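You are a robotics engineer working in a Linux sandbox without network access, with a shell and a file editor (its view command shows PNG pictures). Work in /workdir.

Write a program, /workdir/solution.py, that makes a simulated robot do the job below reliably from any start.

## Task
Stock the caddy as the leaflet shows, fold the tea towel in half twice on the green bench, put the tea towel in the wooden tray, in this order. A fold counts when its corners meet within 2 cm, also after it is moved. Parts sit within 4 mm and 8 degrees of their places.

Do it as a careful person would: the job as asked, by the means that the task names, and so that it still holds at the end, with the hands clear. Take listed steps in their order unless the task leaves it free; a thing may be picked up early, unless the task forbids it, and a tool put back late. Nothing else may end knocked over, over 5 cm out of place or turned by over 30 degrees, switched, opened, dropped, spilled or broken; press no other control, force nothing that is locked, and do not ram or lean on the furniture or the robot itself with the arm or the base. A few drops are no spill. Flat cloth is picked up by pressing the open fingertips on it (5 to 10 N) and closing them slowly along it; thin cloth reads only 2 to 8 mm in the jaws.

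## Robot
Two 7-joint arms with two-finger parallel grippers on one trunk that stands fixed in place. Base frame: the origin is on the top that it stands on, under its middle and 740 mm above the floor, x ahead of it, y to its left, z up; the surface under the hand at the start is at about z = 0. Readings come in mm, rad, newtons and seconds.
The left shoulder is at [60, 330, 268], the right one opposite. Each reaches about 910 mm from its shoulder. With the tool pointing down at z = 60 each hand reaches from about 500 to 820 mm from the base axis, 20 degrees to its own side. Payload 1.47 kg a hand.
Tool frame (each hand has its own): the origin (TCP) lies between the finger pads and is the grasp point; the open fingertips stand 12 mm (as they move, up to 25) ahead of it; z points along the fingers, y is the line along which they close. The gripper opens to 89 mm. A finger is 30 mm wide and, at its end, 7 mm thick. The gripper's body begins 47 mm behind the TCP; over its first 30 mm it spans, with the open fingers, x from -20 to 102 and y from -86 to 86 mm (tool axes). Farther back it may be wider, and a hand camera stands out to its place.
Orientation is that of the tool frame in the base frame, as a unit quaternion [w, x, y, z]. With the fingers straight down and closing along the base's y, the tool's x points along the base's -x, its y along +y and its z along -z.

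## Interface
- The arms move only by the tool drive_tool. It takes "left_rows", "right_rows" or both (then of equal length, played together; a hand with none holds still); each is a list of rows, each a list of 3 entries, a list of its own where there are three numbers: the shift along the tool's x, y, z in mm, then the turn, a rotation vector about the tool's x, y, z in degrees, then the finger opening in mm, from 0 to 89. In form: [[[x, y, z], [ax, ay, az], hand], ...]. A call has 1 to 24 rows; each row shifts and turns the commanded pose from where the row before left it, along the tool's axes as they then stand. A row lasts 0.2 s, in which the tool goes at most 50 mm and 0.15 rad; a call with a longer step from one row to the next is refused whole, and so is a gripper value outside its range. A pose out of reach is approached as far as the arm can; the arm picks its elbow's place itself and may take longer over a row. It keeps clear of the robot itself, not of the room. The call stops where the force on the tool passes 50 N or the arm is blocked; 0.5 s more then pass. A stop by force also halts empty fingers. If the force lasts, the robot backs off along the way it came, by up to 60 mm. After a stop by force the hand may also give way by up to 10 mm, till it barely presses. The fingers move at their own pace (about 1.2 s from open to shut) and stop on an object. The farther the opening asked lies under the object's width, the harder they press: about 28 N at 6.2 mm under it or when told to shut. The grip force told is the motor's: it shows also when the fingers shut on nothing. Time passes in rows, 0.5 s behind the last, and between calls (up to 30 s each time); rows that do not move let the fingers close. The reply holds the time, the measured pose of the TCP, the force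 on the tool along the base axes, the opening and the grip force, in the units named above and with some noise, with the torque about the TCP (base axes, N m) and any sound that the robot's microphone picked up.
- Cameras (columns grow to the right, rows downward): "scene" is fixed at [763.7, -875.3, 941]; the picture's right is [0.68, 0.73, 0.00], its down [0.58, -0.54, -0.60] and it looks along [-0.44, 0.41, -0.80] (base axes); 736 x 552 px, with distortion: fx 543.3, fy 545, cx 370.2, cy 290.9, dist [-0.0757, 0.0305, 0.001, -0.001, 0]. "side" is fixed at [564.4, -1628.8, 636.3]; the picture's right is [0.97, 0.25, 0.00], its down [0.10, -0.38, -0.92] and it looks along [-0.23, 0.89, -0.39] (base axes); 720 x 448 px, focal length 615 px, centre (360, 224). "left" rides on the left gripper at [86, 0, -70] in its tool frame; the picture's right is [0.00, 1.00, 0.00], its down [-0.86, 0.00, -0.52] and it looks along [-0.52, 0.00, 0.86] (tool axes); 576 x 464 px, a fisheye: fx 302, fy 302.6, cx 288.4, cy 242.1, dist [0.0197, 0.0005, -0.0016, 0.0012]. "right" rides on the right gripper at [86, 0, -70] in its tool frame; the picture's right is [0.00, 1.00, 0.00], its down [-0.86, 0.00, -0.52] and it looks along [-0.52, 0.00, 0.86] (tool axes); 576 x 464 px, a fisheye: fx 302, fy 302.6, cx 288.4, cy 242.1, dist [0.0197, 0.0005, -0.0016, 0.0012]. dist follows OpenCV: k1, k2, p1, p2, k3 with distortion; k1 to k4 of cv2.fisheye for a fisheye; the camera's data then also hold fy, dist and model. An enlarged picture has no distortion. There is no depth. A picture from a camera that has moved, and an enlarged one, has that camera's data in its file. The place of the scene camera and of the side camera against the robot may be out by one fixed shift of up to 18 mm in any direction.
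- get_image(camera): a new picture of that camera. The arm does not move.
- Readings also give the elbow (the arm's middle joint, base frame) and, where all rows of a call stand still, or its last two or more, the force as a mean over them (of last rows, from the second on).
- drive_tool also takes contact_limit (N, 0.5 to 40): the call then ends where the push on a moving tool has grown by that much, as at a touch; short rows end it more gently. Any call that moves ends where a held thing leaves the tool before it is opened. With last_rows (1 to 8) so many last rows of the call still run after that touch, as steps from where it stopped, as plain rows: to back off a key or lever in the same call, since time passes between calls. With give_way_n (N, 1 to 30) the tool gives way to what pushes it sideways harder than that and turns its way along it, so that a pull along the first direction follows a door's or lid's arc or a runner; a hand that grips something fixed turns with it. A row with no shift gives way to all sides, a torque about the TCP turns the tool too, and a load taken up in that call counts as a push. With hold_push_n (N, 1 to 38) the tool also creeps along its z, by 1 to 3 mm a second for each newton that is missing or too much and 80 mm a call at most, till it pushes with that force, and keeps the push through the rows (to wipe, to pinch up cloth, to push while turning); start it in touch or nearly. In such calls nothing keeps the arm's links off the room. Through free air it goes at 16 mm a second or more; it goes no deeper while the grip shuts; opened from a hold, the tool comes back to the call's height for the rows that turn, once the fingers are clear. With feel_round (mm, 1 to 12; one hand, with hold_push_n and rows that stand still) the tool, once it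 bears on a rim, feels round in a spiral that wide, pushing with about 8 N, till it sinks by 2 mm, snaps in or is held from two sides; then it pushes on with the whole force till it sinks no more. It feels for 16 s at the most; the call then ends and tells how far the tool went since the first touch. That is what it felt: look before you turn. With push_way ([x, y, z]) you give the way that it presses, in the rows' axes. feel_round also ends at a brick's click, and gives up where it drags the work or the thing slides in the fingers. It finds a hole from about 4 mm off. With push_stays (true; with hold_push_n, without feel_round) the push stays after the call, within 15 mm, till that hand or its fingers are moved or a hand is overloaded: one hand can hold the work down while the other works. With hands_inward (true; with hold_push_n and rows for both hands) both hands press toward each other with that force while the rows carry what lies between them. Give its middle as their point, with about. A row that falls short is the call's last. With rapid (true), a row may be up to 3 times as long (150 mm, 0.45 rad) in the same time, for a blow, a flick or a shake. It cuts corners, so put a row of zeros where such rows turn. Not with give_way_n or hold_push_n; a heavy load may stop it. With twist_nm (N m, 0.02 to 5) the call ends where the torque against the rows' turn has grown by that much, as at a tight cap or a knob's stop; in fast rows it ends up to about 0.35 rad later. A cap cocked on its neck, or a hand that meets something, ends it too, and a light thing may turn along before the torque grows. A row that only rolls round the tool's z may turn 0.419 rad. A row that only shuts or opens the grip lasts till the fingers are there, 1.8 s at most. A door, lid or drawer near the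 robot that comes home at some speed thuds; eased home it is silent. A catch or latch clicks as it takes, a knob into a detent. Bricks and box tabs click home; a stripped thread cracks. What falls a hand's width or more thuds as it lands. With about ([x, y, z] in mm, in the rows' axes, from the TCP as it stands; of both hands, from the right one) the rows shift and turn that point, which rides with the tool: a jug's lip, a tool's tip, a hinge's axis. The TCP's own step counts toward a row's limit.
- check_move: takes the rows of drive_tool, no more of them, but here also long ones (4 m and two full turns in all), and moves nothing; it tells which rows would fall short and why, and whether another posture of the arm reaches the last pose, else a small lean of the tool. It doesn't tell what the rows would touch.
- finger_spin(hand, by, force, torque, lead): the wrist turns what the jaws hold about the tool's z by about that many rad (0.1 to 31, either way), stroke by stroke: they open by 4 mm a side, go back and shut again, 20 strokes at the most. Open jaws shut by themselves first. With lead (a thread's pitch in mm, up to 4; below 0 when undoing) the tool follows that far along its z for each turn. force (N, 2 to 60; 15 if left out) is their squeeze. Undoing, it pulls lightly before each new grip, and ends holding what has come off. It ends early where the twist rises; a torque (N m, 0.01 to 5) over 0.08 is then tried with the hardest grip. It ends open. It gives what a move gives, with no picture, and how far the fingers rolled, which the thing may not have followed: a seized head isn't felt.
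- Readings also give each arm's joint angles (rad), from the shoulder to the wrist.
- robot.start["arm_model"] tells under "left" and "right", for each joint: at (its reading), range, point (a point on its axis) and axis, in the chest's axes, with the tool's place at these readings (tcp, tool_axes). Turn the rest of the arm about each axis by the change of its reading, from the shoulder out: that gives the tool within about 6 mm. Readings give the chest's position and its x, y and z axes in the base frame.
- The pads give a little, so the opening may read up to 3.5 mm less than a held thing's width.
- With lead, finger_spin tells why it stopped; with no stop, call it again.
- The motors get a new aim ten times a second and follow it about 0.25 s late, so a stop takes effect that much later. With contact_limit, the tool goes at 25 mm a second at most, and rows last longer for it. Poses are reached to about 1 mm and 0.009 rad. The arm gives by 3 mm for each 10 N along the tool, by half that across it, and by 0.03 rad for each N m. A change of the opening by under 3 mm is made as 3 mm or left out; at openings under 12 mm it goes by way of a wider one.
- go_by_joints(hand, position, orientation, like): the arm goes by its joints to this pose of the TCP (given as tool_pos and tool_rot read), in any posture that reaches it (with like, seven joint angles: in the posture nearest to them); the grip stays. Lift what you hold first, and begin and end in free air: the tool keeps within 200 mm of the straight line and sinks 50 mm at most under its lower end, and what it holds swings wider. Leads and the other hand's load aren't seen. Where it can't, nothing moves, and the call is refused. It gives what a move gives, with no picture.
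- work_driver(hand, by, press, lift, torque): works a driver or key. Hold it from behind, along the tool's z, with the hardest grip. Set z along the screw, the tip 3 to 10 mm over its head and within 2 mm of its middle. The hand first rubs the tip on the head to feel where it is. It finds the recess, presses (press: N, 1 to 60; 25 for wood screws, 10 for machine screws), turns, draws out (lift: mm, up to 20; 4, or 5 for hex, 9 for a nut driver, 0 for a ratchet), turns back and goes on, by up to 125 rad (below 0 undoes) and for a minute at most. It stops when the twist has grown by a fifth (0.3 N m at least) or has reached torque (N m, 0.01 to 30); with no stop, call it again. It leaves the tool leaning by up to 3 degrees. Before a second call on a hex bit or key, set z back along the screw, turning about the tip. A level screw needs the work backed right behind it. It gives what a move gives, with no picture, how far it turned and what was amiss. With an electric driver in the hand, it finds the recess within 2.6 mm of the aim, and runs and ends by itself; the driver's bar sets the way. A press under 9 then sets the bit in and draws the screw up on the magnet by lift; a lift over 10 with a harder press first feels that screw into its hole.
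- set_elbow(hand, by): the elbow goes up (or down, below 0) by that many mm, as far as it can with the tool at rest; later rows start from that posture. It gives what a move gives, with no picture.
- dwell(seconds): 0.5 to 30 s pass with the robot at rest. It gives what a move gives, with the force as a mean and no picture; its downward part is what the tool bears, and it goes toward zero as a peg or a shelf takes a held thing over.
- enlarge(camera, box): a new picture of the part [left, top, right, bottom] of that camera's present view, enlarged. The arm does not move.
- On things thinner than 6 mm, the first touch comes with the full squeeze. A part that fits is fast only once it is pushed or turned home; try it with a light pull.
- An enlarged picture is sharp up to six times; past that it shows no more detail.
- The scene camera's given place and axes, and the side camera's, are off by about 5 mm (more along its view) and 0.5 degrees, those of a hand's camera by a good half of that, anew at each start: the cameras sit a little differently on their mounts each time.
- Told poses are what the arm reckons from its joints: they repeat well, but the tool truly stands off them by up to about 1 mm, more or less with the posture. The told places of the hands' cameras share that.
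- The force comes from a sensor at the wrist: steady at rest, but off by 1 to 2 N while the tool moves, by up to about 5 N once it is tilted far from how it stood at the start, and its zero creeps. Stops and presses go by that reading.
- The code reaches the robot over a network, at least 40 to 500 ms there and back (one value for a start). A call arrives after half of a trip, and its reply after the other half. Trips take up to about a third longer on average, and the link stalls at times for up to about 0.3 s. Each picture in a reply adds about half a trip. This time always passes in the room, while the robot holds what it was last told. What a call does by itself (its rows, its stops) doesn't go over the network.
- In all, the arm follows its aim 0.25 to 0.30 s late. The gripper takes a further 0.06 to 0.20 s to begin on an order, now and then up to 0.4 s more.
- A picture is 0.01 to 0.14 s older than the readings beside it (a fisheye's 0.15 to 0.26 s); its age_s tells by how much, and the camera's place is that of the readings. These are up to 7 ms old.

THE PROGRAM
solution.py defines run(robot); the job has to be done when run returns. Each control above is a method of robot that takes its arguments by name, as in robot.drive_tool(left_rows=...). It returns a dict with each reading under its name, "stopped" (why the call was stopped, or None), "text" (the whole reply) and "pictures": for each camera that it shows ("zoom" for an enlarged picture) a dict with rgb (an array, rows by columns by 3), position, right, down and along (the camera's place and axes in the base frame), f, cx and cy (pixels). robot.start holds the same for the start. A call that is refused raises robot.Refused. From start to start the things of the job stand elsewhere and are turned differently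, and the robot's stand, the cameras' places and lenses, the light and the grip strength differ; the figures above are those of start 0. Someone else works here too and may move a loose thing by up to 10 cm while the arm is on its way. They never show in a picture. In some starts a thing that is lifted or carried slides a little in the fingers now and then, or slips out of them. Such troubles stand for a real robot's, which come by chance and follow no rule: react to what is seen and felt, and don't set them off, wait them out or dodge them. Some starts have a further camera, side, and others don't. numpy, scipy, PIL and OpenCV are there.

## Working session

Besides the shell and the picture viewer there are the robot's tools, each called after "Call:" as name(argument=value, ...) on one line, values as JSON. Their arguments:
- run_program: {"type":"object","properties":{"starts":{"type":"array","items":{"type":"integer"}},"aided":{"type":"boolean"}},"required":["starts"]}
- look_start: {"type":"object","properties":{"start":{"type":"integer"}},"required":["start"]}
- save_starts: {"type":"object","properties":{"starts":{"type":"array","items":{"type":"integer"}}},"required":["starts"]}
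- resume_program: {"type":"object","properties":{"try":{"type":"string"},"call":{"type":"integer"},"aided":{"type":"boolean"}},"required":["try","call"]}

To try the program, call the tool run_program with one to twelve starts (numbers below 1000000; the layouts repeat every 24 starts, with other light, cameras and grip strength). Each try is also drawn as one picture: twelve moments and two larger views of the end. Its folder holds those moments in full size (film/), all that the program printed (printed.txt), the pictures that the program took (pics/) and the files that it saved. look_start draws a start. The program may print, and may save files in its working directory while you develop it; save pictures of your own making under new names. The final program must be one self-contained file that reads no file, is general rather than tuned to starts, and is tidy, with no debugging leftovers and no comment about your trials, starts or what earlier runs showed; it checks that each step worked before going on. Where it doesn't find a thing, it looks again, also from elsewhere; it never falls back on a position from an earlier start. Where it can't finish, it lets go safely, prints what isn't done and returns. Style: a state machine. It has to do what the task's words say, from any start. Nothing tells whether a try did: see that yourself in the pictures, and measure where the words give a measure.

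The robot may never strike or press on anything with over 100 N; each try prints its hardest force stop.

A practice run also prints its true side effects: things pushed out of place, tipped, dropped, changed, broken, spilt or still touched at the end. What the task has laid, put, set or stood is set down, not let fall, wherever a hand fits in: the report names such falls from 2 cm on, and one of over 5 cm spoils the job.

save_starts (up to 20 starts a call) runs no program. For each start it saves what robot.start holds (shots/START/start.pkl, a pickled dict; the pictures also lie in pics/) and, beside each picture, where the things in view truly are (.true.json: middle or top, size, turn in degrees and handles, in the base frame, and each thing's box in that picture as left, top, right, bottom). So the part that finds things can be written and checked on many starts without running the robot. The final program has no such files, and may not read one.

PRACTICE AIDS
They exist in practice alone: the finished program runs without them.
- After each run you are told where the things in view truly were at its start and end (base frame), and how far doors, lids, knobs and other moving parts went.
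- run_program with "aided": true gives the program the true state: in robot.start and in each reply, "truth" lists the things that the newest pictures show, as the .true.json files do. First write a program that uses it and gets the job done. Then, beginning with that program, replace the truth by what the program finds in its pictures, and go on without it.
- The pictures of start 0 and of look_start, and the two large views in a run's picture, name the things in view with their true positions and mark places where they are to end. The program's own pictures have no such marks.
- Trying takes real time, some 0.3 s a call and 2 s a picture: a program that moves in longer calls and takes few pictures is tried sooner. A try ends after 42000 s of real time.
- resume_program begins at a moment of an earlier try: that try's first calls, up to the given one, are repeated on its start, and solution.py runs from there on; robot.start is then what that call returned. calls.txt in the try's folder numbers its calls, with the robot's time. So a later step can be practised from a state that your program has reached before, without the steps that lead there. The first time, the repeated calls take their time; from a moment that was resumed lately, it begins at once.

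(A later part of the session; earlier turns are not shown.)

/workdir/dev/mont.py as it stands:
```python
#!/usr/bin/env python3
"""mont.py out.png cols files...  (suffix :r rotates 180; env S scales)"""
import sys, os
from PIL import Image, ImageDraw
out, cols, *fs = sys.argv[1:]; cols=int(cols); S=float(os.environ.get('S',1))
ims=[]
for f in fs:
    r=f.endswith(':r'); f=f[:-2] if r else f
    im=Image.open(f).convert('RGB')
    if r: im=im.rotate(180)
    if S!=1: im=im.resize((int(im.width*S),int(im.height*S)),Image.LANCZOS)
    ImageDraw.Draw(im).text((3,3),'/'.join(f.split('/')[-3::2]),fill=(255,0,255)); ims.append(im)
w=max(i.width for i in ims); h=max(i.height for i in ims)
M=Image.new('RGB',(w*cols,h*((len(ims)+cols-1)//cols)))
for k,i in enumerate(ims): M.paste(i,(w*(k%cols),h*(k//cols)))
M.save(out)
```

```bash
cd /workdir; cat runs/017_start3/log.txt | cut -c1-230 | head -70
```

```text
travel 2.3 None [230.1, -689.6, 290.5] err [0.1, 0.4, 0.5] 0.25deg F [0.2, 0.0, -0.6] [-0.01, 0.03, 0.0] gap 88.8 0.0
  pic view0 [230.1, -689.6, 290.5] [0.0, 0.258, 0.966, 0.002] []
travel 13.9 None [329.1, -700.6, 258.5] err [-0.9, -0.6, -1.5] 0.36deg F [0.7, -0.1, -0.3] [0.01, 0.11, 0.0] gap 88.8 0.0
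  pic view1 [329.1, -700.6, 258.5] [-0.001, 0.709, 0.705, -0.001] []
travel 18.7 None [369.5, -699.9, 260.1] err [-0.5, 0.1, 0.1] 0.33deg F [-0.3, -0.1, -0.3] [0.0, -0.05, 0.0] gap 88.8 0.0
  pic view2 [369.5, -699.9, 260.1] [0.0, 0.996, 0.0, 0.09] []
travel 21.8 None [300.8, -679.8, 260.7] err [0.8, 0.2, 0.7] 0.37deg F [1.4, 0.0, -1.0] [0.0, 0.27, 0.0] gap 88.8 0.0
  pic view3 [300.8, -679.8, 260.7] [0.002, 0.976, 0.0, -0.219] []
## brush clear 20 18
travel 27.9 None [411.9, -518.8, 109.8] err [-0.2, -0.1, -0.1] 0.21deg F [-2.3, 0.4, 0.4] [-0.06, -0.22, -0.07] gap 27.6 0.1
  pic pre [411.9, -518.8, 109.8] [0.034, 0.912, 0.207, 0.353] []
down 32.0 None [412.5, -518.7, 40.0] err [0.4, -0.0, 0.1] 0.38deg F [-2.0, 0.7, 0.9] [-0.09, -0.15, -0.1] gap 27.6 0.0
grip 34.1 None [412.5, -518.7, 40.3] err [0.4, -0.0, 0.4] 0.25deg F [-2.1, 0.4, 1.0] [-0.07, -0.16, -0.06] gap 12.0 16.3
lift 36.5 None [412.6, -518.3, 149.4] err [0.5, 0.4, -0.5] 0.20deg F [-2.5, 0.8, 0.3] [-0.1, -0.24, -0.1] gap 12.0 16.5
  pic held [412.6, -518.3, 149.4] [0.035, 0.912, 0.207, 0.353] [('stubby b', [415.0, -522.0, 131.0], 90)]
travel 42.6 None [157.7, -681.4, 161.4] err [0.7, -2.0, 0.8] 0.43deg F [-3.0, 0.2, -0.3] [0.02, -0.26, -0.32] gap 12.0 16.7
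  pic over [157.7, -681.4, 161.4] [-0.299, 0.642, -0.638, -0.301] [('stubby b', [158.0, -662.0, 161.0], 0)]
hover 44.4 None [156.8, -679.6, 128.1] err [-0.2, -0.2, -0.5] 0.51deg F [-2.9, 0.7, -0.1] [-0.07, -0.26, -0.31] gap 12.0 17.2
  settle 45.3 None [157.7, -678.7, 129.2] err [0.7, 0.7, 0.6] 0.01deg F [-2.9, 0.1, -0.4] [0.05, -0.25, -0.32] gap 12.0 16.4
  settle 46.2 None [157.1, -680.0, 128.0] err [0.1, -0.6, -0.6] 0.01deg F [-2.7, 0.5, -0.4] [0.0, -0.24, -0.29] gap 12.0 16.8
  pic hover [157.1, -680.0, 128.0] [-0.299, 0.641, -0.641, -0.299] [('stubby b', [157.0, -661.0, 127.0], 0)]
try 49.0 None [157.1, -679.5, 108.7] err [0.1, -0.1, 18.1] 0.10deg F [-2.7, 0.2, -0.4] [0.03, -0.24, -0.29] gap 12.0 16.8
## seat 51.5 stopped in row 9 (right hand): the force on the tool changed by as much as was asked; the commanded pose now lies on the row's line, as far along as the tool got [156.8, -679.7, 83.2] err [-0.2, -0.3, -7.4] 0.10deg F 
open 53.0 None [156.7, -679.8, 83.2] err [-0.3, -0.4, -7.4] 0.10deg F [-2.8, 0.1, -0.2] [0.04, -0.25, -0.3] gap 24.0 0.0
away 54.9 None [156.4, -711.5, 189.3]  F [-3.0, 0.6, -0.1] [-0.03, -0.26, -0.33] gap 24.0 0.0
  pic after [156.4, -711.5, 189.3] [-0.302, 0.641, -0.639, -0.299] [('stubby b', [156.0, -661.0, 83.0], 0)]
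## brush clear 18 13
travel 62.9 None [432.6, -559.7, 107.1] err [-0.6, 0.7, -1.0] 0.23deg F [-1.5, 0.4, 0.4] [-0.07, -0.18, -0.07] gap 28.0 0.1
  pic pre [432.6, -559.7, 107.1] [-0.048, 0.95, 0.175, 0.253] [('stubby b', [156.0, -661.0, 83.0], 0)]
down 66.9 None [434.1, -560.3, 38.2] err [0.9, 0.1, 0.1] 0.21deg F [-1.8, 0.3, -0.1] [-0.03, -0.24, -0.07] gap 28.0 0.1
grip 69.1 None [434.2, -560.3, 38.3] err [1.0, 0.1, 0.2] 0.31deg F [-1.7, 0.2, -0.2] [-0.01, -0.24, -0.06] gap 12.0 17.0
lift 71.7 None [432.7, -560.2, 148.3] err [-0.5, 0.2, 0.2] 0.35deg F [-1.0, 0.2, -0.1] [-0.03, -0.12, -0.05] gap 12.0 16.9
  pic held [432.7, -560.2, 148.3] [-0.046, 0.951, 0.174, 0.253] [('stubby b', [428.0, -562.0, 132.0], 90), ('stubby b', [156.0, -661.0, 83.0], 0)]
travel 76.7 None [168.7, -592.5, 154.6] err [0.7, -1.2, -0.9] 0.19deg F [3.0, 1.0, -0.7] [-0.16, 0.25, -0.29] gap 12.0 17.2
  pic over [168.7, -592.5, 154.6] [0.251, 0.751, 0.433, -0.432] [('stubby b', [160.0, -607.0, 159.0], 0), ('stubby b', [156.0, -661.0, 83.0], 0)]
hover 78.3 None [168.1, -591.3, 124.0] err [0.1, 0.0, 0.5] 0.25deg F [2.8, 1.0, -0.8] [-0.17, 0.25, -0.27] gap 12.0 17.8
  settle 79.2 None [168.2, -591.3, 123.7] err [0.2, 0.0, 0.2] 0.31deg F [3.0, 1.3, -0.8] [-0.2, 0.27, -0.26] gap 12.0 17.3
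  settle 80.1 None [167.3, -591.6, 122.7] err [-0.7, -0.3, -0.8] 0.28deg F [3.3, 0.9, -0.5] [-0.13, 0.28, -0.33] gap 12.0 17.3
  pic hover [167.3, -591.6, 122.7] [0.251, 0.751, 0.433, -0.431] [('stubby b', [159.0, -606.0, 127.0], 0), ('stubby b', [156.0, -661.0, 83.0], 0)]
try 82.9 None [168.3, -591.4, 103.7] err [0.3, -0.1, 18.2] 0.20deg F [3.1, 1.0, -0.8] [-0.17, 0.28, -0.3] gap 12.0 17.3
## seat 85.3 stopped in row 9 (right hand): the force on the tool changed by as much as was asked; the commanded pose now lies on the row's line, as far along as the tool got [168.7, -591.4, 78.1] err [0.7, -0.1, -7.4] 0.25deg F [
open 87.0 None [168.7, -591.3, 78.1] err [0.7, 0.0, -7.4] 0.25deg F [2.9, 1.5, -0.6] [-0.21, 0.25, -0.24] gap 24.0 0.0
away 89.3 None [186.2, -561.9, 177.7]  F [3.1, 1.2, -0.8] [-0.2, 0.28, -0.28] gap 24.0 0.1
  pic after [186.2, -561.9, 177.7] [0.251, 0.749, 0.433, -0.434] [('stubby b', [161.0, -605.0, 83.0], 0), ('stubby b', [157.0, -661.0, 83.0], 0)]
## brush clear 16 16
travel 95.0 None [447.1, -596.1, 110.1] err [0.3, -0.3, -0.1] 0.25deg F [-1.0, 0.3, 0.5] [-0.04, -0.11, -0.03] gap 28.0 0.0
  pic pre [447.1, -596.1, 110.1] [0.051, 0.94, 0.201, 0.27] [('stubby b', [161.0, -605.0, 83.0], 0), ('stubby b', [157.0, -661.0, 83.0], 0)]
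down 99.0 None [446.9, -595.1, 40.3] err [0.1, 0.7, 0.1] 0.37deg F [-1.0, 0.9, 0.3] [-0.11, -0.1, -0.08] gap 28.0 0.1
grip 101.2 None [446.6, -595.4, 40.2] err [-0.2, 0.4, -0.0] 0.37deg F [-1.1, 0.4, 0.3] [-0.04, -0.14, -0.04] gap 12.0 16.2
lift 103.8 None [445.8, -595.9, 150.0] err [-1.0, -0.1, -0.2] 0.49deg F [-1.1, 0.5, -0.8] [-0.06, -0.2, -0.05] gap 12.0 16.5
  pic held [445.8, -595.9, 150.0] [0.054, 0.938, 0.205, 0.273] [('stubby b', [444.0, -601.0, 132.0], 90), ('stubby b', [161.0, -605.0, 83.0], 0), ('stubby b', [157.0, -661.0, 83.0], 0)]
travel 108.5 None [179.3, -539.8, 156.8] err [0.3, 0.2, 1.3] 0.12deg F [3.1, 0.9, -1.4] [-0.16, 0.39, -0.1] gap 12.0 15.9
  pic over [179.3, -539.8, 156.8] [0.129, 0.836, 0.225, -0.483] [('stubby b', [163.0, -549.0, 161.0], 0), ('stubby b', [161.0, -605.0, 83.0], 0), ('stubby b', [157.0, -661.0, 83.0], 0)]
hover 110.2 None [179.0, -539.8, 122.5] err [0.0, 0.2, -1.0] 0.23deg F [3.2, 0.9, -1.2] [-0.14, 0.38, -0.13] gap 12.0 16.1
  settle 111.1 None [179.1, -540.6, 123.6] err [0.1, -0.6, 0.1] 0.17deg F [3.2, 0.8, -0.7] [-0.1, 0.32, -0.12] gap 12.0 16.0
  settle 112.1 None [178.7, -539.9, 123.6] err [-0.3, 0.1, 0.1] 0.62deg F [3.4, 1.1, -1.1] [-0.14, 0.37, -0.11] gap 12.0 16.2
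  pic hover [178.7, -539.9, 123.6] [0.133, 0.835, 0.222, -0.486] [('stubby b', [162.0, -549.0, 127.0], 1), ('stubby b', [161.0, -605.0, 83.0], 0), ('stubby b', [157.0, -661.0, 83.0], 0)]
try 114.9 None [179.1, -539.8, 103.7] err [0.1, 0.2, 18.2] 0.19deg F [3.0, 0.8, -0.9] [-0.12, 0.33, -0.11] gap 12.0 16.2
## seat 117.2 stopped in row 8 (right hand): the force on the tool changed by as much as was asked; the commanded pose now lies on the row's line, as far along as the tool got [179.9, -540.0, 78.9] err [0.9, 0.0, -6.6] 0.52deg F [
open 118.7 None [179.4, -538.9, 79.0] err [0.4, 1.1, -6.5] 0.42deg F [3.0, 1.6, -1.0] [-0.19, 0.36, -0.03] gap 24.0 0.0
away 120.7 None [210.1, -521.5, 179.1]  F [3.6, 1.0, -1.1] [-0.17, 0.42, -0.12] gap 24.0 0.0
  pic after [210.1, -521.5, 179.1] [0.128, 0.838, 0.225, -0.48] [('stubby b', [164.0, -549.0, 83.0], 0), ('stubby b', [161.0, -605.0, 83.0], 0), ('stubby b', [157.0, -661.0, 83.0], 0)]
## beaker clear 12 8
travel 125.8 None [371.7, -759.7, 129.1] err [-0.3, -0.7, 0.0] 0.17deg F [0.4, 0.5, -0.3] [-0.06, 0.05, -0.01] gap 66.0 0.0
  pic pre [371.7, -759.7, 129.1] [0.001, 0.991, -0.131, -0.001] [('stubby b', [164.0, -549.0, 83.0], 0), ('stubby b', [161.0, -605.0, 83.0], 0), ('stubby b', [157.0, -661.0, 83.0], 0)]
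down 129.8 None [372.1, -758.2, 58.7] err [0.1, 0.8, -0.4] 0.17deg F [0.7, -0.2, -0.5] [0.03, 0.1, -0.01] gap 66.0 0.2
grip 131.3 None [372.0, -758.2, 58.7] err [0.0, 0.8, -0.4] 0.17deg F [0.6, 0.0, -0.4] [0.01, 0.09, -0.01] gap 42.8 0.1
lift 133.9 None [371.9, -759.7, 168.9] err [-0.1, -0.7, -0.2] 0.55deg F [0.3, -0.3, -0.5] [0.05, 0.05, -0.01] gap 42.8 0.1
  pic held [371.9, -759.7, 168.9] [-0.001, 0.992, -0.127, 0.003] [('stubby b', [164.0, -549.0, 83.0], 0), ('stubby b', [161.0, -605.0, 83.0], 0), ('stubby b', [157.0, -661.0, 83.0], 0)]
travel 138.5 None [205.5, -728.1, 145.0] err [-0.0, 0.7, 0.9] 0.49deg F [0.9, 0.4, -0.4] [-0.06, 0.13, -0.01] gap 42.8 0.0
```

```bash
cd /workdir; cat runs/017_start3/log.txt | sed -E 's/stopped in row ([0-9]+).*tool got/STOP\1/' | grep -v '^  pic' | cut -c1-200 | tail -52; echo; sed -E 's/stopped in row ([0-9]+).*tool got/STOP\1/' runs/017_start9/log.txt | cut -c1-330 | tail -22; head -30 runs/017_start3/calls.txt | cut -c1-150; ls -l --time-style=full-iso runs/017_start3/pics | head -20
```

```text
## beaker clear 12 8
travel 125.8 None [371.7, -759.7, 129.1] err [-0.3, -0.7, 0.0] 0.17deg F [0.4, 0.5, -0.3] [-0.06, 0.05, -0.01] gap 66.0 0.0
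down 129.8 None [372.1, -758.2, 58.7] err [0.1, 0.8, -0.4] 0.17deg F [0.7, -0.2, -0.5] [0.03, 0.1, -0.01] gap 66.0 0.2
grip 131.3 None [372.0, -758.2, 58.7] err [0.0, 0.8, -0.4] 0.17deg F [0.6, 0.0, -0.4] [0.01, 0.09, -0.01] gap 42.8 0.1
lift 133.9 None [371.9, -759.7, 168.9] err [-0.1, -0.7, -0.2] 0.55deg F [0.3, -0.3, -0.5] [0.05, 0.05, -0.01] gap 42.8 0.1
travel 138.5 None [205.5, -728.1, 145.0] err [-0.0, 0.7, 0.9] 0.49deg F [0.9, 0.4, -0.4] [-0.06, 0.13, -0.01] gap 42.8 0.0
hover 140.2 None [205.9, -729.1, 112.2] err [0.4, -0.3, 0.1] 0.44deg F [1.0, 0.4, 0.0] [-0.05, 0.14, -0.01] gap 42.8 0.1
  settle 141.2 None [205.8, -728.9, 112.2] err [0.3, -0.1, 0.1] 0.17deg F [0.4, 0.2, -0.6] [-0.03, 0.06, -0.01] gap 42.8 0.2
  settle 142.0 None [205.9, -728.9, 112.1] err [0.4, -0.1, 0.0] 0.17deg F [0.5, 0.3, -0.8] [-0.04, 0.08, -0.01] gap 42.8 0.0
try 144.9 None [204.7, -728.8, 91.5] err [-0.8, 0.0, 17.4] 0.37deg F [0.9, 0.4, -0.4] [-0.05, 0.12, 0.0] gap 42.8 0.0
## seat 147.2 STOP8 [204.8, -728.6, 68.7] err [-0.7, 0.2, -5.4] 0.23deg F [0.6, 0.5, 0.6] [0.04, 0.12, -0.02] gap 42.8 0.0
open 148.7 None [204.8, -728.7, 68.7] err [-0.7, 0.1, -5.4] 0.37deg F [0.6, -0.2, -0.4] [0.03, 0.08, 0.0] gap 62.0 0.1
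away 150.8 None [204.6, -728.1, 188.2]  F [0.3, 0.2, -0.6] [-0.03, 0.05, -0.01] gap 62.0 0.0
## purple bottle clear 100 21
travel 155.3 None [477.3, -761.1, 176.0] err [0.3, -0.1, -0.7] 0.41deg F [0.9, 0.3, -0.9] [-0.04, 0.13, -0.01] gap 40.0 0.1
down 159.2 None [477.2, -761.2, 106.6] err [0.2, -0.2, -0.1] 0.11deg F [1.0, 0.0, -0.6] [0.0, 0.15, -0.01] gap 40.0 0.1
grip 161.7 None [477.1, -761.3, 107.1] err [0.1, -0.3, 0.4] 0.38deg F [0.9, -0.1, -0.3] [-0.07, 0.1, -0.01] gap 25.2 23.6
lift 164.1 None [476.6, -760.8, 216.4] err [-0.4, 0.2, -0.3] 0.53deg F [0.7, 0.8, -1.2] [-0.11, 0.1, -0.01] gap 25.2 24.0
travel 167.8 None [208.5, -664.8, 192.0] err [-0.4, -0.9, 0.3] 0.28deg F [0.8, 0.2, -0.7] [-0.02, 0.12, 0.0] gap 25.2 23.9
hover 169.5 None [209.6, -663.8, 159.9] err [0.7, 0.1, 0.2] 0.38deg F [1.3, 0.0, -1.3] [-0.01, 0.18, 0.0] gap 25.2 23.8
  settle 170.4 None [208.4, -663.8, 158.9] err [-0.5, 0.1, -0.8] 0.56deg F [0.8, 0.0, -1.5] [0.01, 0.13, -0.01] gap 25.2 24.2
  settle 171.3 None [209.0, -663.9, 160.1] err [0.1, 0.0, 0.4] 0.50deg F [1.1, -0.2, -1.5] [0.03, 0.15, -0.01] gap 25.2 24.1
try 174.1 None [209.1, -664.4, 139.9] err [0.2, -0.5, 18.2] 0.36deg F [1.0, 0.0, -1.3] [0.01, 0.14, -0.01] gap 25.2 23.6
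## seat 175.9 STOP6 [209.2, -664.6, 126.9] err [0.3, -0.7, 5.2] 0.26deg F [0.6, 0.5, 0.1] [0.01, 0.13, -0.01] gap 25.2 23.6
open 177.2 None [209.2, -664.6, 126.8] err [0.3, -0.7, 5.1] 0.26deg F [1.0, 0.0, -0.8] [-0.01, 0.14, -0.01] gap 36.4 0.0
away 179.3 None [209.7, -663.9, 246.4]  F [1.0, 0.4, -0.9] [-0.06, 0.15, -0.01] gap 36.0 0.1
## orange bottle clear 29 14
travel 182.2 None [309.8, -605.1, 176.6] err [-0.2, -0.1, -0.1] 0.47deg F [1.0, 0.1, -0.6] [-0.02, 0.14, -0.01] gap 40.4 0.0
down 186.2 None [310.0, -605.9, 106.9] err [0.0, -0.9, 0.2] 0.34deg F [1.5, -0.3, -0.3] [0.03, 0.21, -0.01] gap 40.4 0.1
grip 188.4 None [309.9, -605.7, 106.6] err [-0.1, -0.7, -0.1] 0.41deg F [1.4, 0.1, -0.2] [0.0, 0.19, -0.01] gap 25.2 24.4
lift 191.0 None [309.4, -605.2, 217.3] err [-0.6, -0.2, 0.6] 0.51deg F [1.1, 0.4, -1.2] [-0.06, 0.15, -0.03] gap 25.2 24.0
travel 193.2 None [211.6, -608.0, 191.2] err [-0.3, -0.0, -0.5] 0.43deg F [0.9, -0.1, -1.7] [0.02, 0.12, -0.01] gap 25.2 24.4
hover 194.8 None [212.1, -608.4, 160.0] err [0.2, -0.4, 0.3] 0.49deg F [0.6, 0.5, -1.2] [-0.07, 0.08, -0.01] gap 25.2 24.5
  settle 195.7 None [211.6, -607.6, 159.6] err [-0.3, 0.4, -0.1] 0.47deg F [0.7, 0.5, -1.2] [-0.07, 0.09, -0.02] gap 25.2 24.1
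  settle 196.6 None [213.0, -608.1, 159.2] err [1.1, -0.1, -0.5] 0.49deg F [0.8, -0.1, -1.1] [0.01, 0.1, -0.02] gap 25.2 23.6
try 199.4 None [211.1, -608.0, 140.7] err [-0.8, -0.0, 19.0] 0.62deg F [1.4, -1.2, -1.4] [-0.21, 0.11, -0.01] gap 25.2 24.2
## seat 201.2 STOP6 [211.1, -607.8, 126.7] err [-0.8, 0.2, 5.0] 0.58deg F [1.0, -1.0, -0.5] [-0.11, 0.09, -0.01] gap 25.2 24.2
open 202.7 None [211.2, -607.8, 126.7] err [-0.7, 0.2, 5.0] 0.58deg F [0.7, -0.2, -1.1] [0.04, 0.1, -0.02] gap 36.4 0.0
away 204.8 None [210.6, -607.9, 247.1]  F [1.0, 0.1, -0.8] [-0.02, 0.14, -0.02] gap 36.4 0.1
## black bottle clear 98 14
travel 207.7 None [353.4, -671.5, 175.9] err [0.4, 0.5, -0.8] 0.54deg F [0.7, 0.3, -0.8] [-0.04, 0.09, -0.02] gap 40.4 0.0
down 211.7 None [353.0, -672.0, 107.0] err [0.0, 0.0, 0.3] 0.34deg F [1.1, 0.3, -0.7] [-0.06, 0.16, -0.02] gap 40.4 0.0
grip 213.9 None [353.0, -672.1, 107.0] err [0.0, -0.1, 0.3] 0.43deg F [0.9, 0.6, -0.6] [-0.08, 0.12, -0.01] gap 25.2 23.9
lift 216.3 None [352.9, -671.4, 216.6] err [-0.1, 0.6, -0.1] 0.26deg F [0.9, 0.3, -1.6] [-0.04, 0.14, -0.02] gap 25.2 24.7
travel 219.6 None [215.2, -551.5, 190.9] err [0.4, 0.6, -0.8] 0.34deg F [0.2, -0.4, -1.6] [0.06, 0.02, -0.02] gap 25.2 24.1
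hover 221.1 None [215.1, -552.2, 159.3] err [0.3, -0.1, -0.4] 0.34deg F [1.0, 0.6, -1.7] [-0.07, 0.14, -0.01] gap 25.2 24.2
  settle 222.0 None [215.2, -552.7, 160.4] err [0.4, -0.6, 0.7] 0.34deg F [1.7, 0.2, -1.7] [-0.02, 0.24, -0.02] gap 25.2 23.7
  settle 222.9 None [213.8, -551.9, 160.1] err [-1.0, 0.2, 0.4] 0.49deg F [1.6, 0.2, -1.3] [-0.03, 0.23, -0.02] gap 25.2 24.0
try 225.8 None [215.0, -552.1, 139.1] err [0.2, -0.0, 17.4] 0.40deg F [1.1, 0.7, -1.5] [-0.11, 0.15, -0.02] gap 25.2 24.2
## seat 227.6 STOP6 [215.5, -552.6, 127.0] err [0.7, -0.5, 5.3] 0.47deg F [1.2, -0.1, -0.9] [-0.05, 0.15, -0.02] gap 25.2 24.2
open 229.1 None [215.3, -551.6, 127.0] err [0.5, 0.5, 5.3] 0.47deg F [0.8, 0.1, -1.0] [-0.02, 0.11, -0.02] gap 36.4 0.1
away 231.2 None [214.9, -551.6, 247.7]  F [1.3, -0.7, -0.5] [0.1, 0.18, -0.02] gap 36.4 0.1

  pic view2 [370.0, -700.2, 260.1] [0.0, 0.996, 0.0, 0.086] []
travel 22.0 None [299.4, -679.9, 259.9] err [-0.6, 0.1, -0.1] 0.21deg F [0.1, -0.2, -0.2] [0.04, 0.01, 0.02] gap 88.9 0.0
  pic view3 [299.4, -679.9, 259.9] [0.001, 0.977, 0.0, -0.215] []
## brush clear 32 22
travel 29.1 None [433.0, -537.5, 106.3] err [0.1, 0.4, -0.2] 0.26deg F [0.3, 0.1, 0.4] [-0.08, 0.14, -0.09] gap 27.9 0.1
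  pic pre [433.0, -537.5, 106.3] [0.08, 0.889, -0.175, 0.415] []
down 33.1 None [432.9, -537.9, 36.1] err [-0.0, 0.0, -0.4] 0.38deg F [0.0, 0.2, 0.5] [-0.08, 0.13, -0.09] gap 27.9 0.1
grip 35.4 None [432.9, -537.9, 36.2] err [-0.0, 0.0, -0.3] 0.38deg F [0.1, 0.2, 0.6] [-0.07, 0.13, -0.09] gap 12.1 24.2
lift 38.9 None [434.6, -538.8, 147.2] err [1.7, -0.9, 0.7] 0.19deg F [0.2, 0.2, 0.4] [-0.08, 0.15, -0.11] gap 12.1 24.6
  pic held [434.6, -538.8, 147.2] [0.081, 0.889, -0.172, 0.416] [('stubby b', [439.0, -542.0, 133.0], 90)]
travel 49.3 None [136.6, -684.5, 164.3] err [-1.5, 1.2, -1.2] 0.50deg F [0.4, 0.0, 0.1] [-0.06, 0.12, -0.07] gap 12.1 24.1
  pic over [136.6, -684.5, 164.3] [0.269, 0.575, 0.745, -0.206] [('stubby b', [139.0, -698.0, 158.0], 1)]
hover 51.0 None [138.6, -686.3, 133.3] err [0.5, -0.6, -0.2] 0.33deg F [0.4, 0.0, 0.4] [-0.04, 0.13, -0.08] gap 12.1 24.1
  settle 51.9 None [137.8, -685.4, 133.1] err [-0.3, 0.3, -0.4] 0.29deg F [0.2, 0.2, 0.2] [-0.09, 0.1, -0.06] gap 12.1 23.8
  settle 52.8 None [137.6, -685.6, 134.1] err [-0.5, 0.1, 0.6] 0.44deg F [0.6, 0.1, 0.2] [-0.06, 0.15, -0.09] gap 12.1 23.7
  pic hover [137.6, -685.6, 134.1] [0.269, 0.574, 0.744, -0.21] [('stubby b', [140.0, -699.0, 128.0], 0)]
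try 55.7 None [139.3, -685.2, 112.8] err [1.2, 0.5, 17.3] 0.33deg F [0.3, -0.1, 0.2] [-0.11, 0.09, -0.06] gap 12.1 24.0
## seat 58.1 STOP8 [138.7, -685.9, 88.8] err [0.6, -0.2, -6.7] 0.41deg F [0.4, -0.2, 0.1] [-0.11, 0.11, -0.08] gap 12.1 24.2
open 59.6 None [139.2, -685.2, 88.8] err [1.1, 0.5, -6.7] 0.39deg F [0.3, -0.2, 0.1] [-0.06, 0.12, -0.07] gap 23.5 0.0
away 61.9 stopped in row 2 (right hand): the arm was blocked (forearm on something outside); the commanded pose is now the measured one [141.0, -685.6, 92.0]  F [0.4, 0.2, 0.1] [-0.1, 0.12, -0.09] gap 23.5 0.1
  pic after [141.0, -685.6, 92.0] [0.277, 0.563, 0.75, -0.209] [('stubby b', [142.0, -699.0, 83.0], 0)]
## brush clear 27 4
1 2.3 s drive_tool
2 2.4 s get_image
3 2.7 s enlarge
4 2.9 s enlarge
5 8.6 s drive_tool
6 13.9 s drive_tool
7 14.0 s get_image
8 14.3 s enlarge
9 14.5 s enlarge
10 18.7 s drive_tool
11 18.9 s get_image
12 19.1 s enlarge
13 19.4 s enlarge
14 21.8 s drive_tool
15 21.9 s get_image
16 22.1 s enlarge
17 22.4 s enlarge
18 27.9 s drive_tool
19 28.1 s get_image
20 28.3 s enlarge
21 32.0 s drive_tool
22 34.1 s drive_tool
23 35.2 s drive_tool
24 36.5 s drive_tool
25 36.7 s get_image
26 37.0 s enlarge
27 42.6 s drive_tool
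28 42.8 s get_image
29 43.0 s enlarge
30 44.4 s drive_tool
total 35680
-rw-r--r-- 1 agent agent    267 1970-01-01 00:00:00.000000000 +0000 000_left.json
-rw-r--r-- 1 agent agent 353265 1970-01-01 00:00:00.000000000 +0000 000_left.png
-rw-r--r-- 1 agent agent    268 1970-01-01 00:00:00.000000000 +0000 000_right.json
-rw-r--r-- 1 agent agent 371896 1970-01-01 00:00:00.000000000 +0000 000_right.png
-rw-r--r-- 1 agent agent    273 1970-01-01 00:00:00.000000000 +0000 000_scene.json
-rw-r--r-- 1 agent agent 608894 1970-01-01 00:00:00.000000000 +0000 000_scene.png
-rw-r--r-- 1 agent agent    196 1970-01-01 00:00:00.000000000 +0000 000_side.json
-rw-r--r-- 1 agent agent 473099 1970-01-01 00:00:00.000000000 +0000 000_side.png
-rw-r--r-- 1 agent agent    273 1970-01-01 00:00:00.000000000 +0000 002_right.json
-rw-r--r-- 1 agent agent 379180 1970-01-01 00:00:00.000000000 +0000 002_right.png
-rw-r--r-- 1 agent agent    197 1970-01-01 00:00:00.000000000 +0000 003_zoom.json
-rw-r--r-- 1 agent agent 443496 1970-01-01 00:00:00.000000000 +0000 003_zoom.png
-rw-r--r-- 1 agent agent    196 1970-01-01 00:00:00.000000000 +0000 004_zoom.json
-rw-r--r-- 1 agent agent 451691 1970-01-01 00:00:00.000000000 +0000 004_zoom.png
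-rw-r--r-- 1 agent agent    273 1970-01-01 00:00:00.000000000 +0000 009_right.json
-rw-r--r-- 1 agent agent 366789 1970-01-01 00:00:00.000000000 +0000 009_right.png
-rw-r--r-- 1 agent agent    198 1970-01-01 00:00:00.000000000 +0000 010_zoom.json
-rw-r--r-- 1 agent agent 456231 1970-01-01 00:00:00.000000000 +0000 010_zoom.png
-rw-r--r-- 1 agent agent    197 1970-01-01 00:00:00.000000000 +0000 011_zoom.json
```

View /workdir/runs/017_start3/film.png

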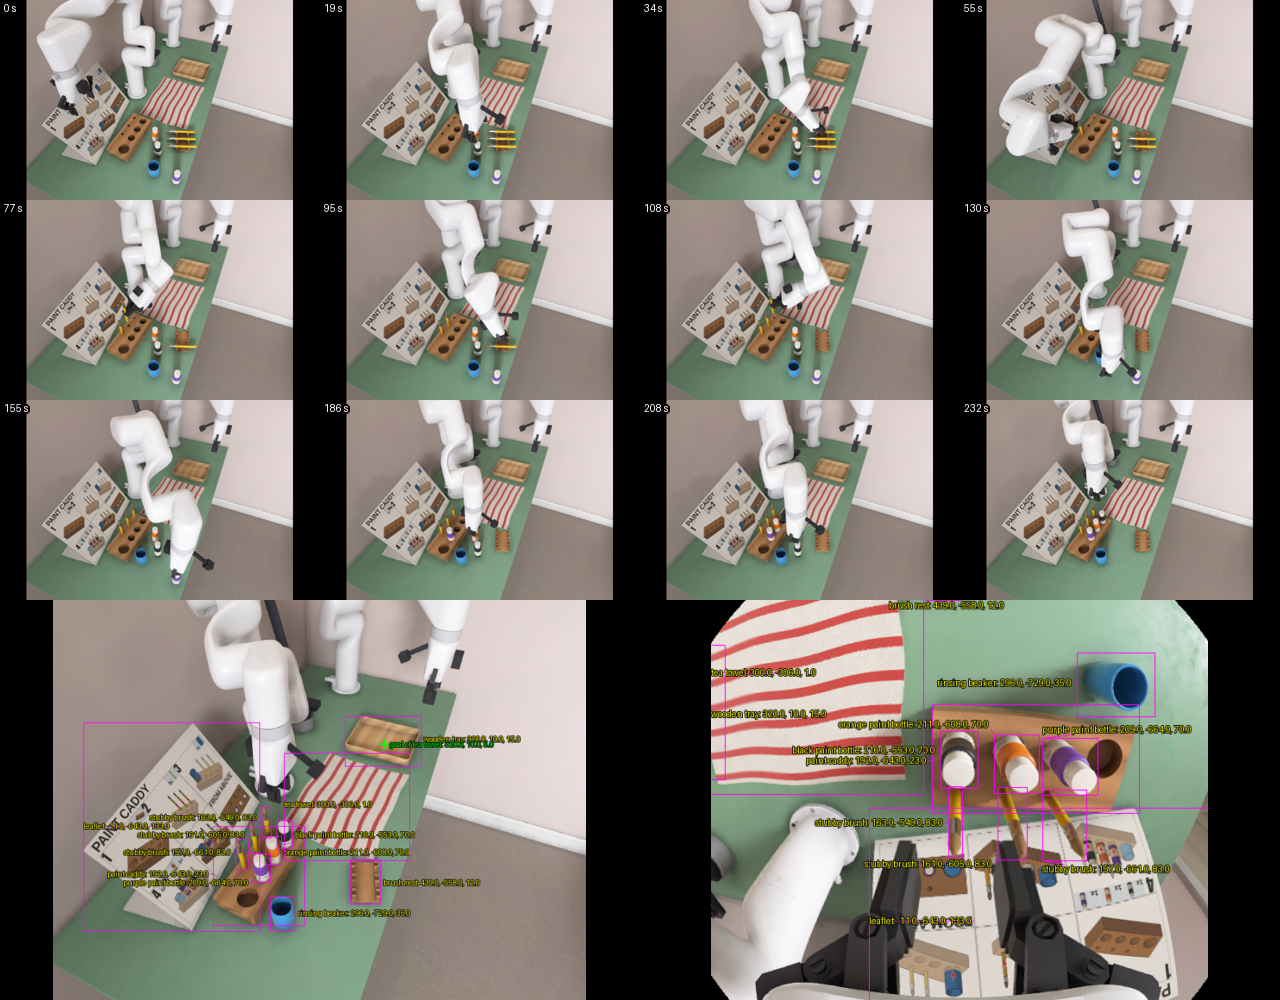

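View /workdir/runs/017_start9/film.png

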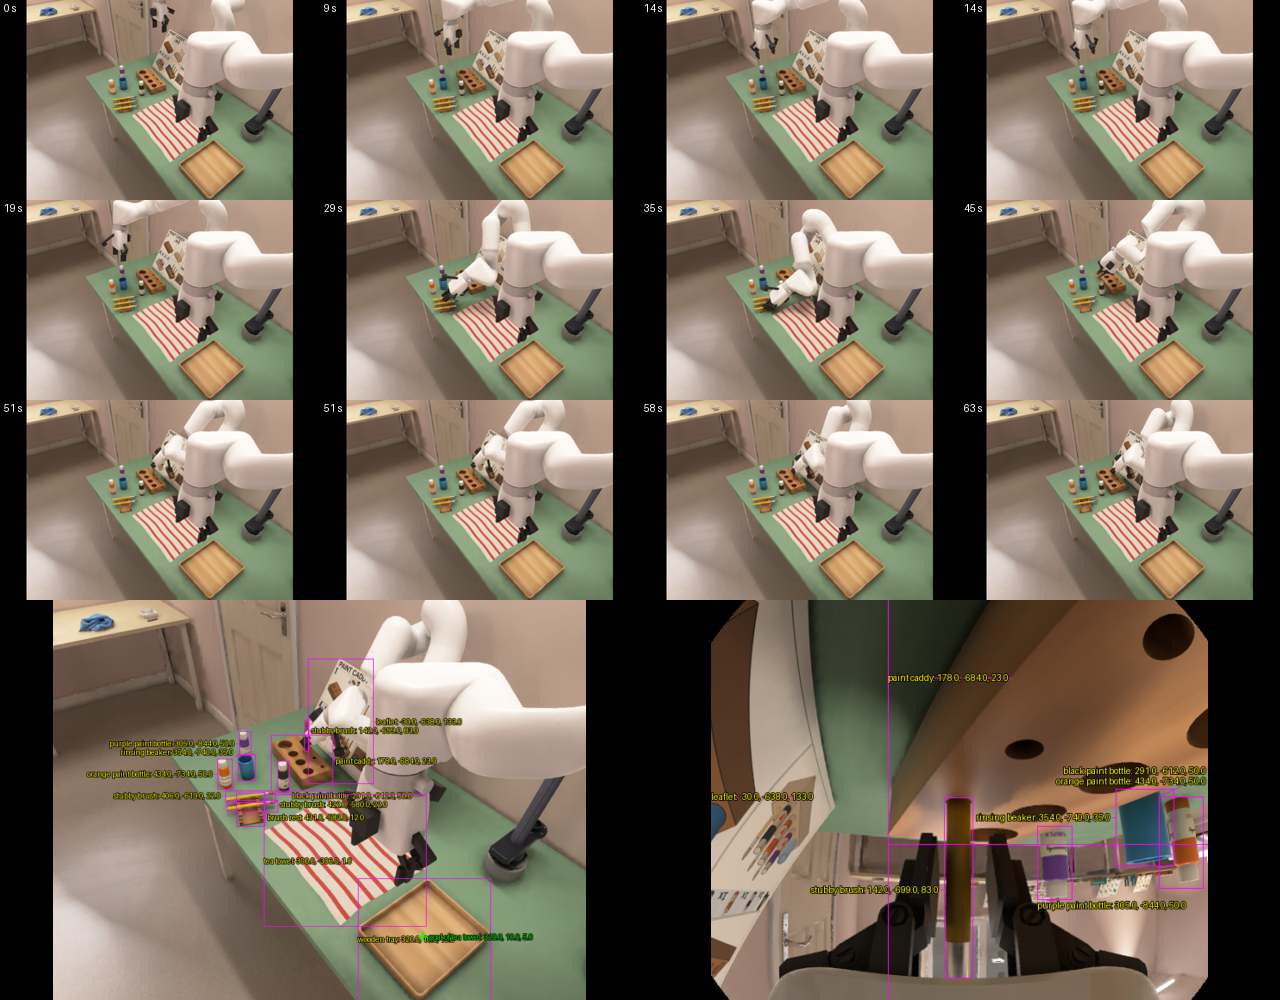

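```bash
cd /workdir; cd runs/017_start3/pics; ls *.png | tr '\n' ' '; cd /workdir; S=0.55 python3 dev/mont.py tmp/a.png 4 runs/017_start3/pics/0{02,03,04,09,10,11,13,14,15,17,18,19}_*.png 2>&1 | tail -1
```

```text
000_left.png 000_right.png 000_scene.png 000_side.png 002_right.png 003_zoom.png 004_zoom.png 009_right.png 010_zoom.png 011_zoom.png 013_right.png 015_zoom.png 016_zoom.png 018_right.png 019_zoom.png 020_zoom.png 023_right.png 024_zoom.png 030_right.png 031_zoom.png 034_right.png 035_zoom.png 039_right.png 040_zoom.png 041_zoom.png 048_right.png 049_zoom.png 052_right.png 053_zoom.png 059_right.png 060_zoom.png 063_right.png 064_zoom.png 068_right.png 069_zoom.png 070_zoom.png 077_right.png 078_zoom.png 081_right.png 082_zoom.png 088_right.png 089_zoom.png 092_right.png 093_zoom.png 097_right.png 098_zoom.png 099_zoom.png 105_right.png 106_zoom.png 109_right.png 110_zoom.png 116_right.png 117_zoom.png 120_right.png 121_zoom.png 125_right.png 126_zoom.png 127_zoom.png 133_right.png 134_zoom.png 137_right.png 138_zoom.png 144_right.png 145_zoom.png 147_right.png 148_zoom.png 152_right.png 153_zoom.png 154_zoom.png 160_right.png 161_zoom.png 163_right.png 164_zoom.png 170_right.png 171_zoom.png 173_right.png 174_zoom.png 179_right.png 180_zoom.png 181_zoom.png 186_right.png 187_zoom.png 190_right.png 191_zoom.png 196_right.png 197_zoom.png 200_right.png 201_zoom.png 205_right.png 206_zoom.png 207_zoom.png 213_right.png 214_zoom.png FileNotFoundError: [Errno 2] No such file or directory: 'runs/017_start3/pics/014_*.png'
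```

```bash
cd /workdir; P=runs/017_start3/pics; S=0.55 python3 dev/mont.py tmp/a.png 4 $P/0{02,03,04,09,10,11,13,15,16,18,19,20}_*.png;  S=0.55 python3 dev/mont.py tmp/b.png 5 $P/0{23,24,30,31,34,35,39,40,41,48,49,52,53,68,69}_*.png; S=0.55 python3 dev/mont.py tmp/c.png 5 $P/1{09,10,37,38,44,45,47,48,52,53,54,60,61,79,80}_*.png
```

```text
(no output)
```

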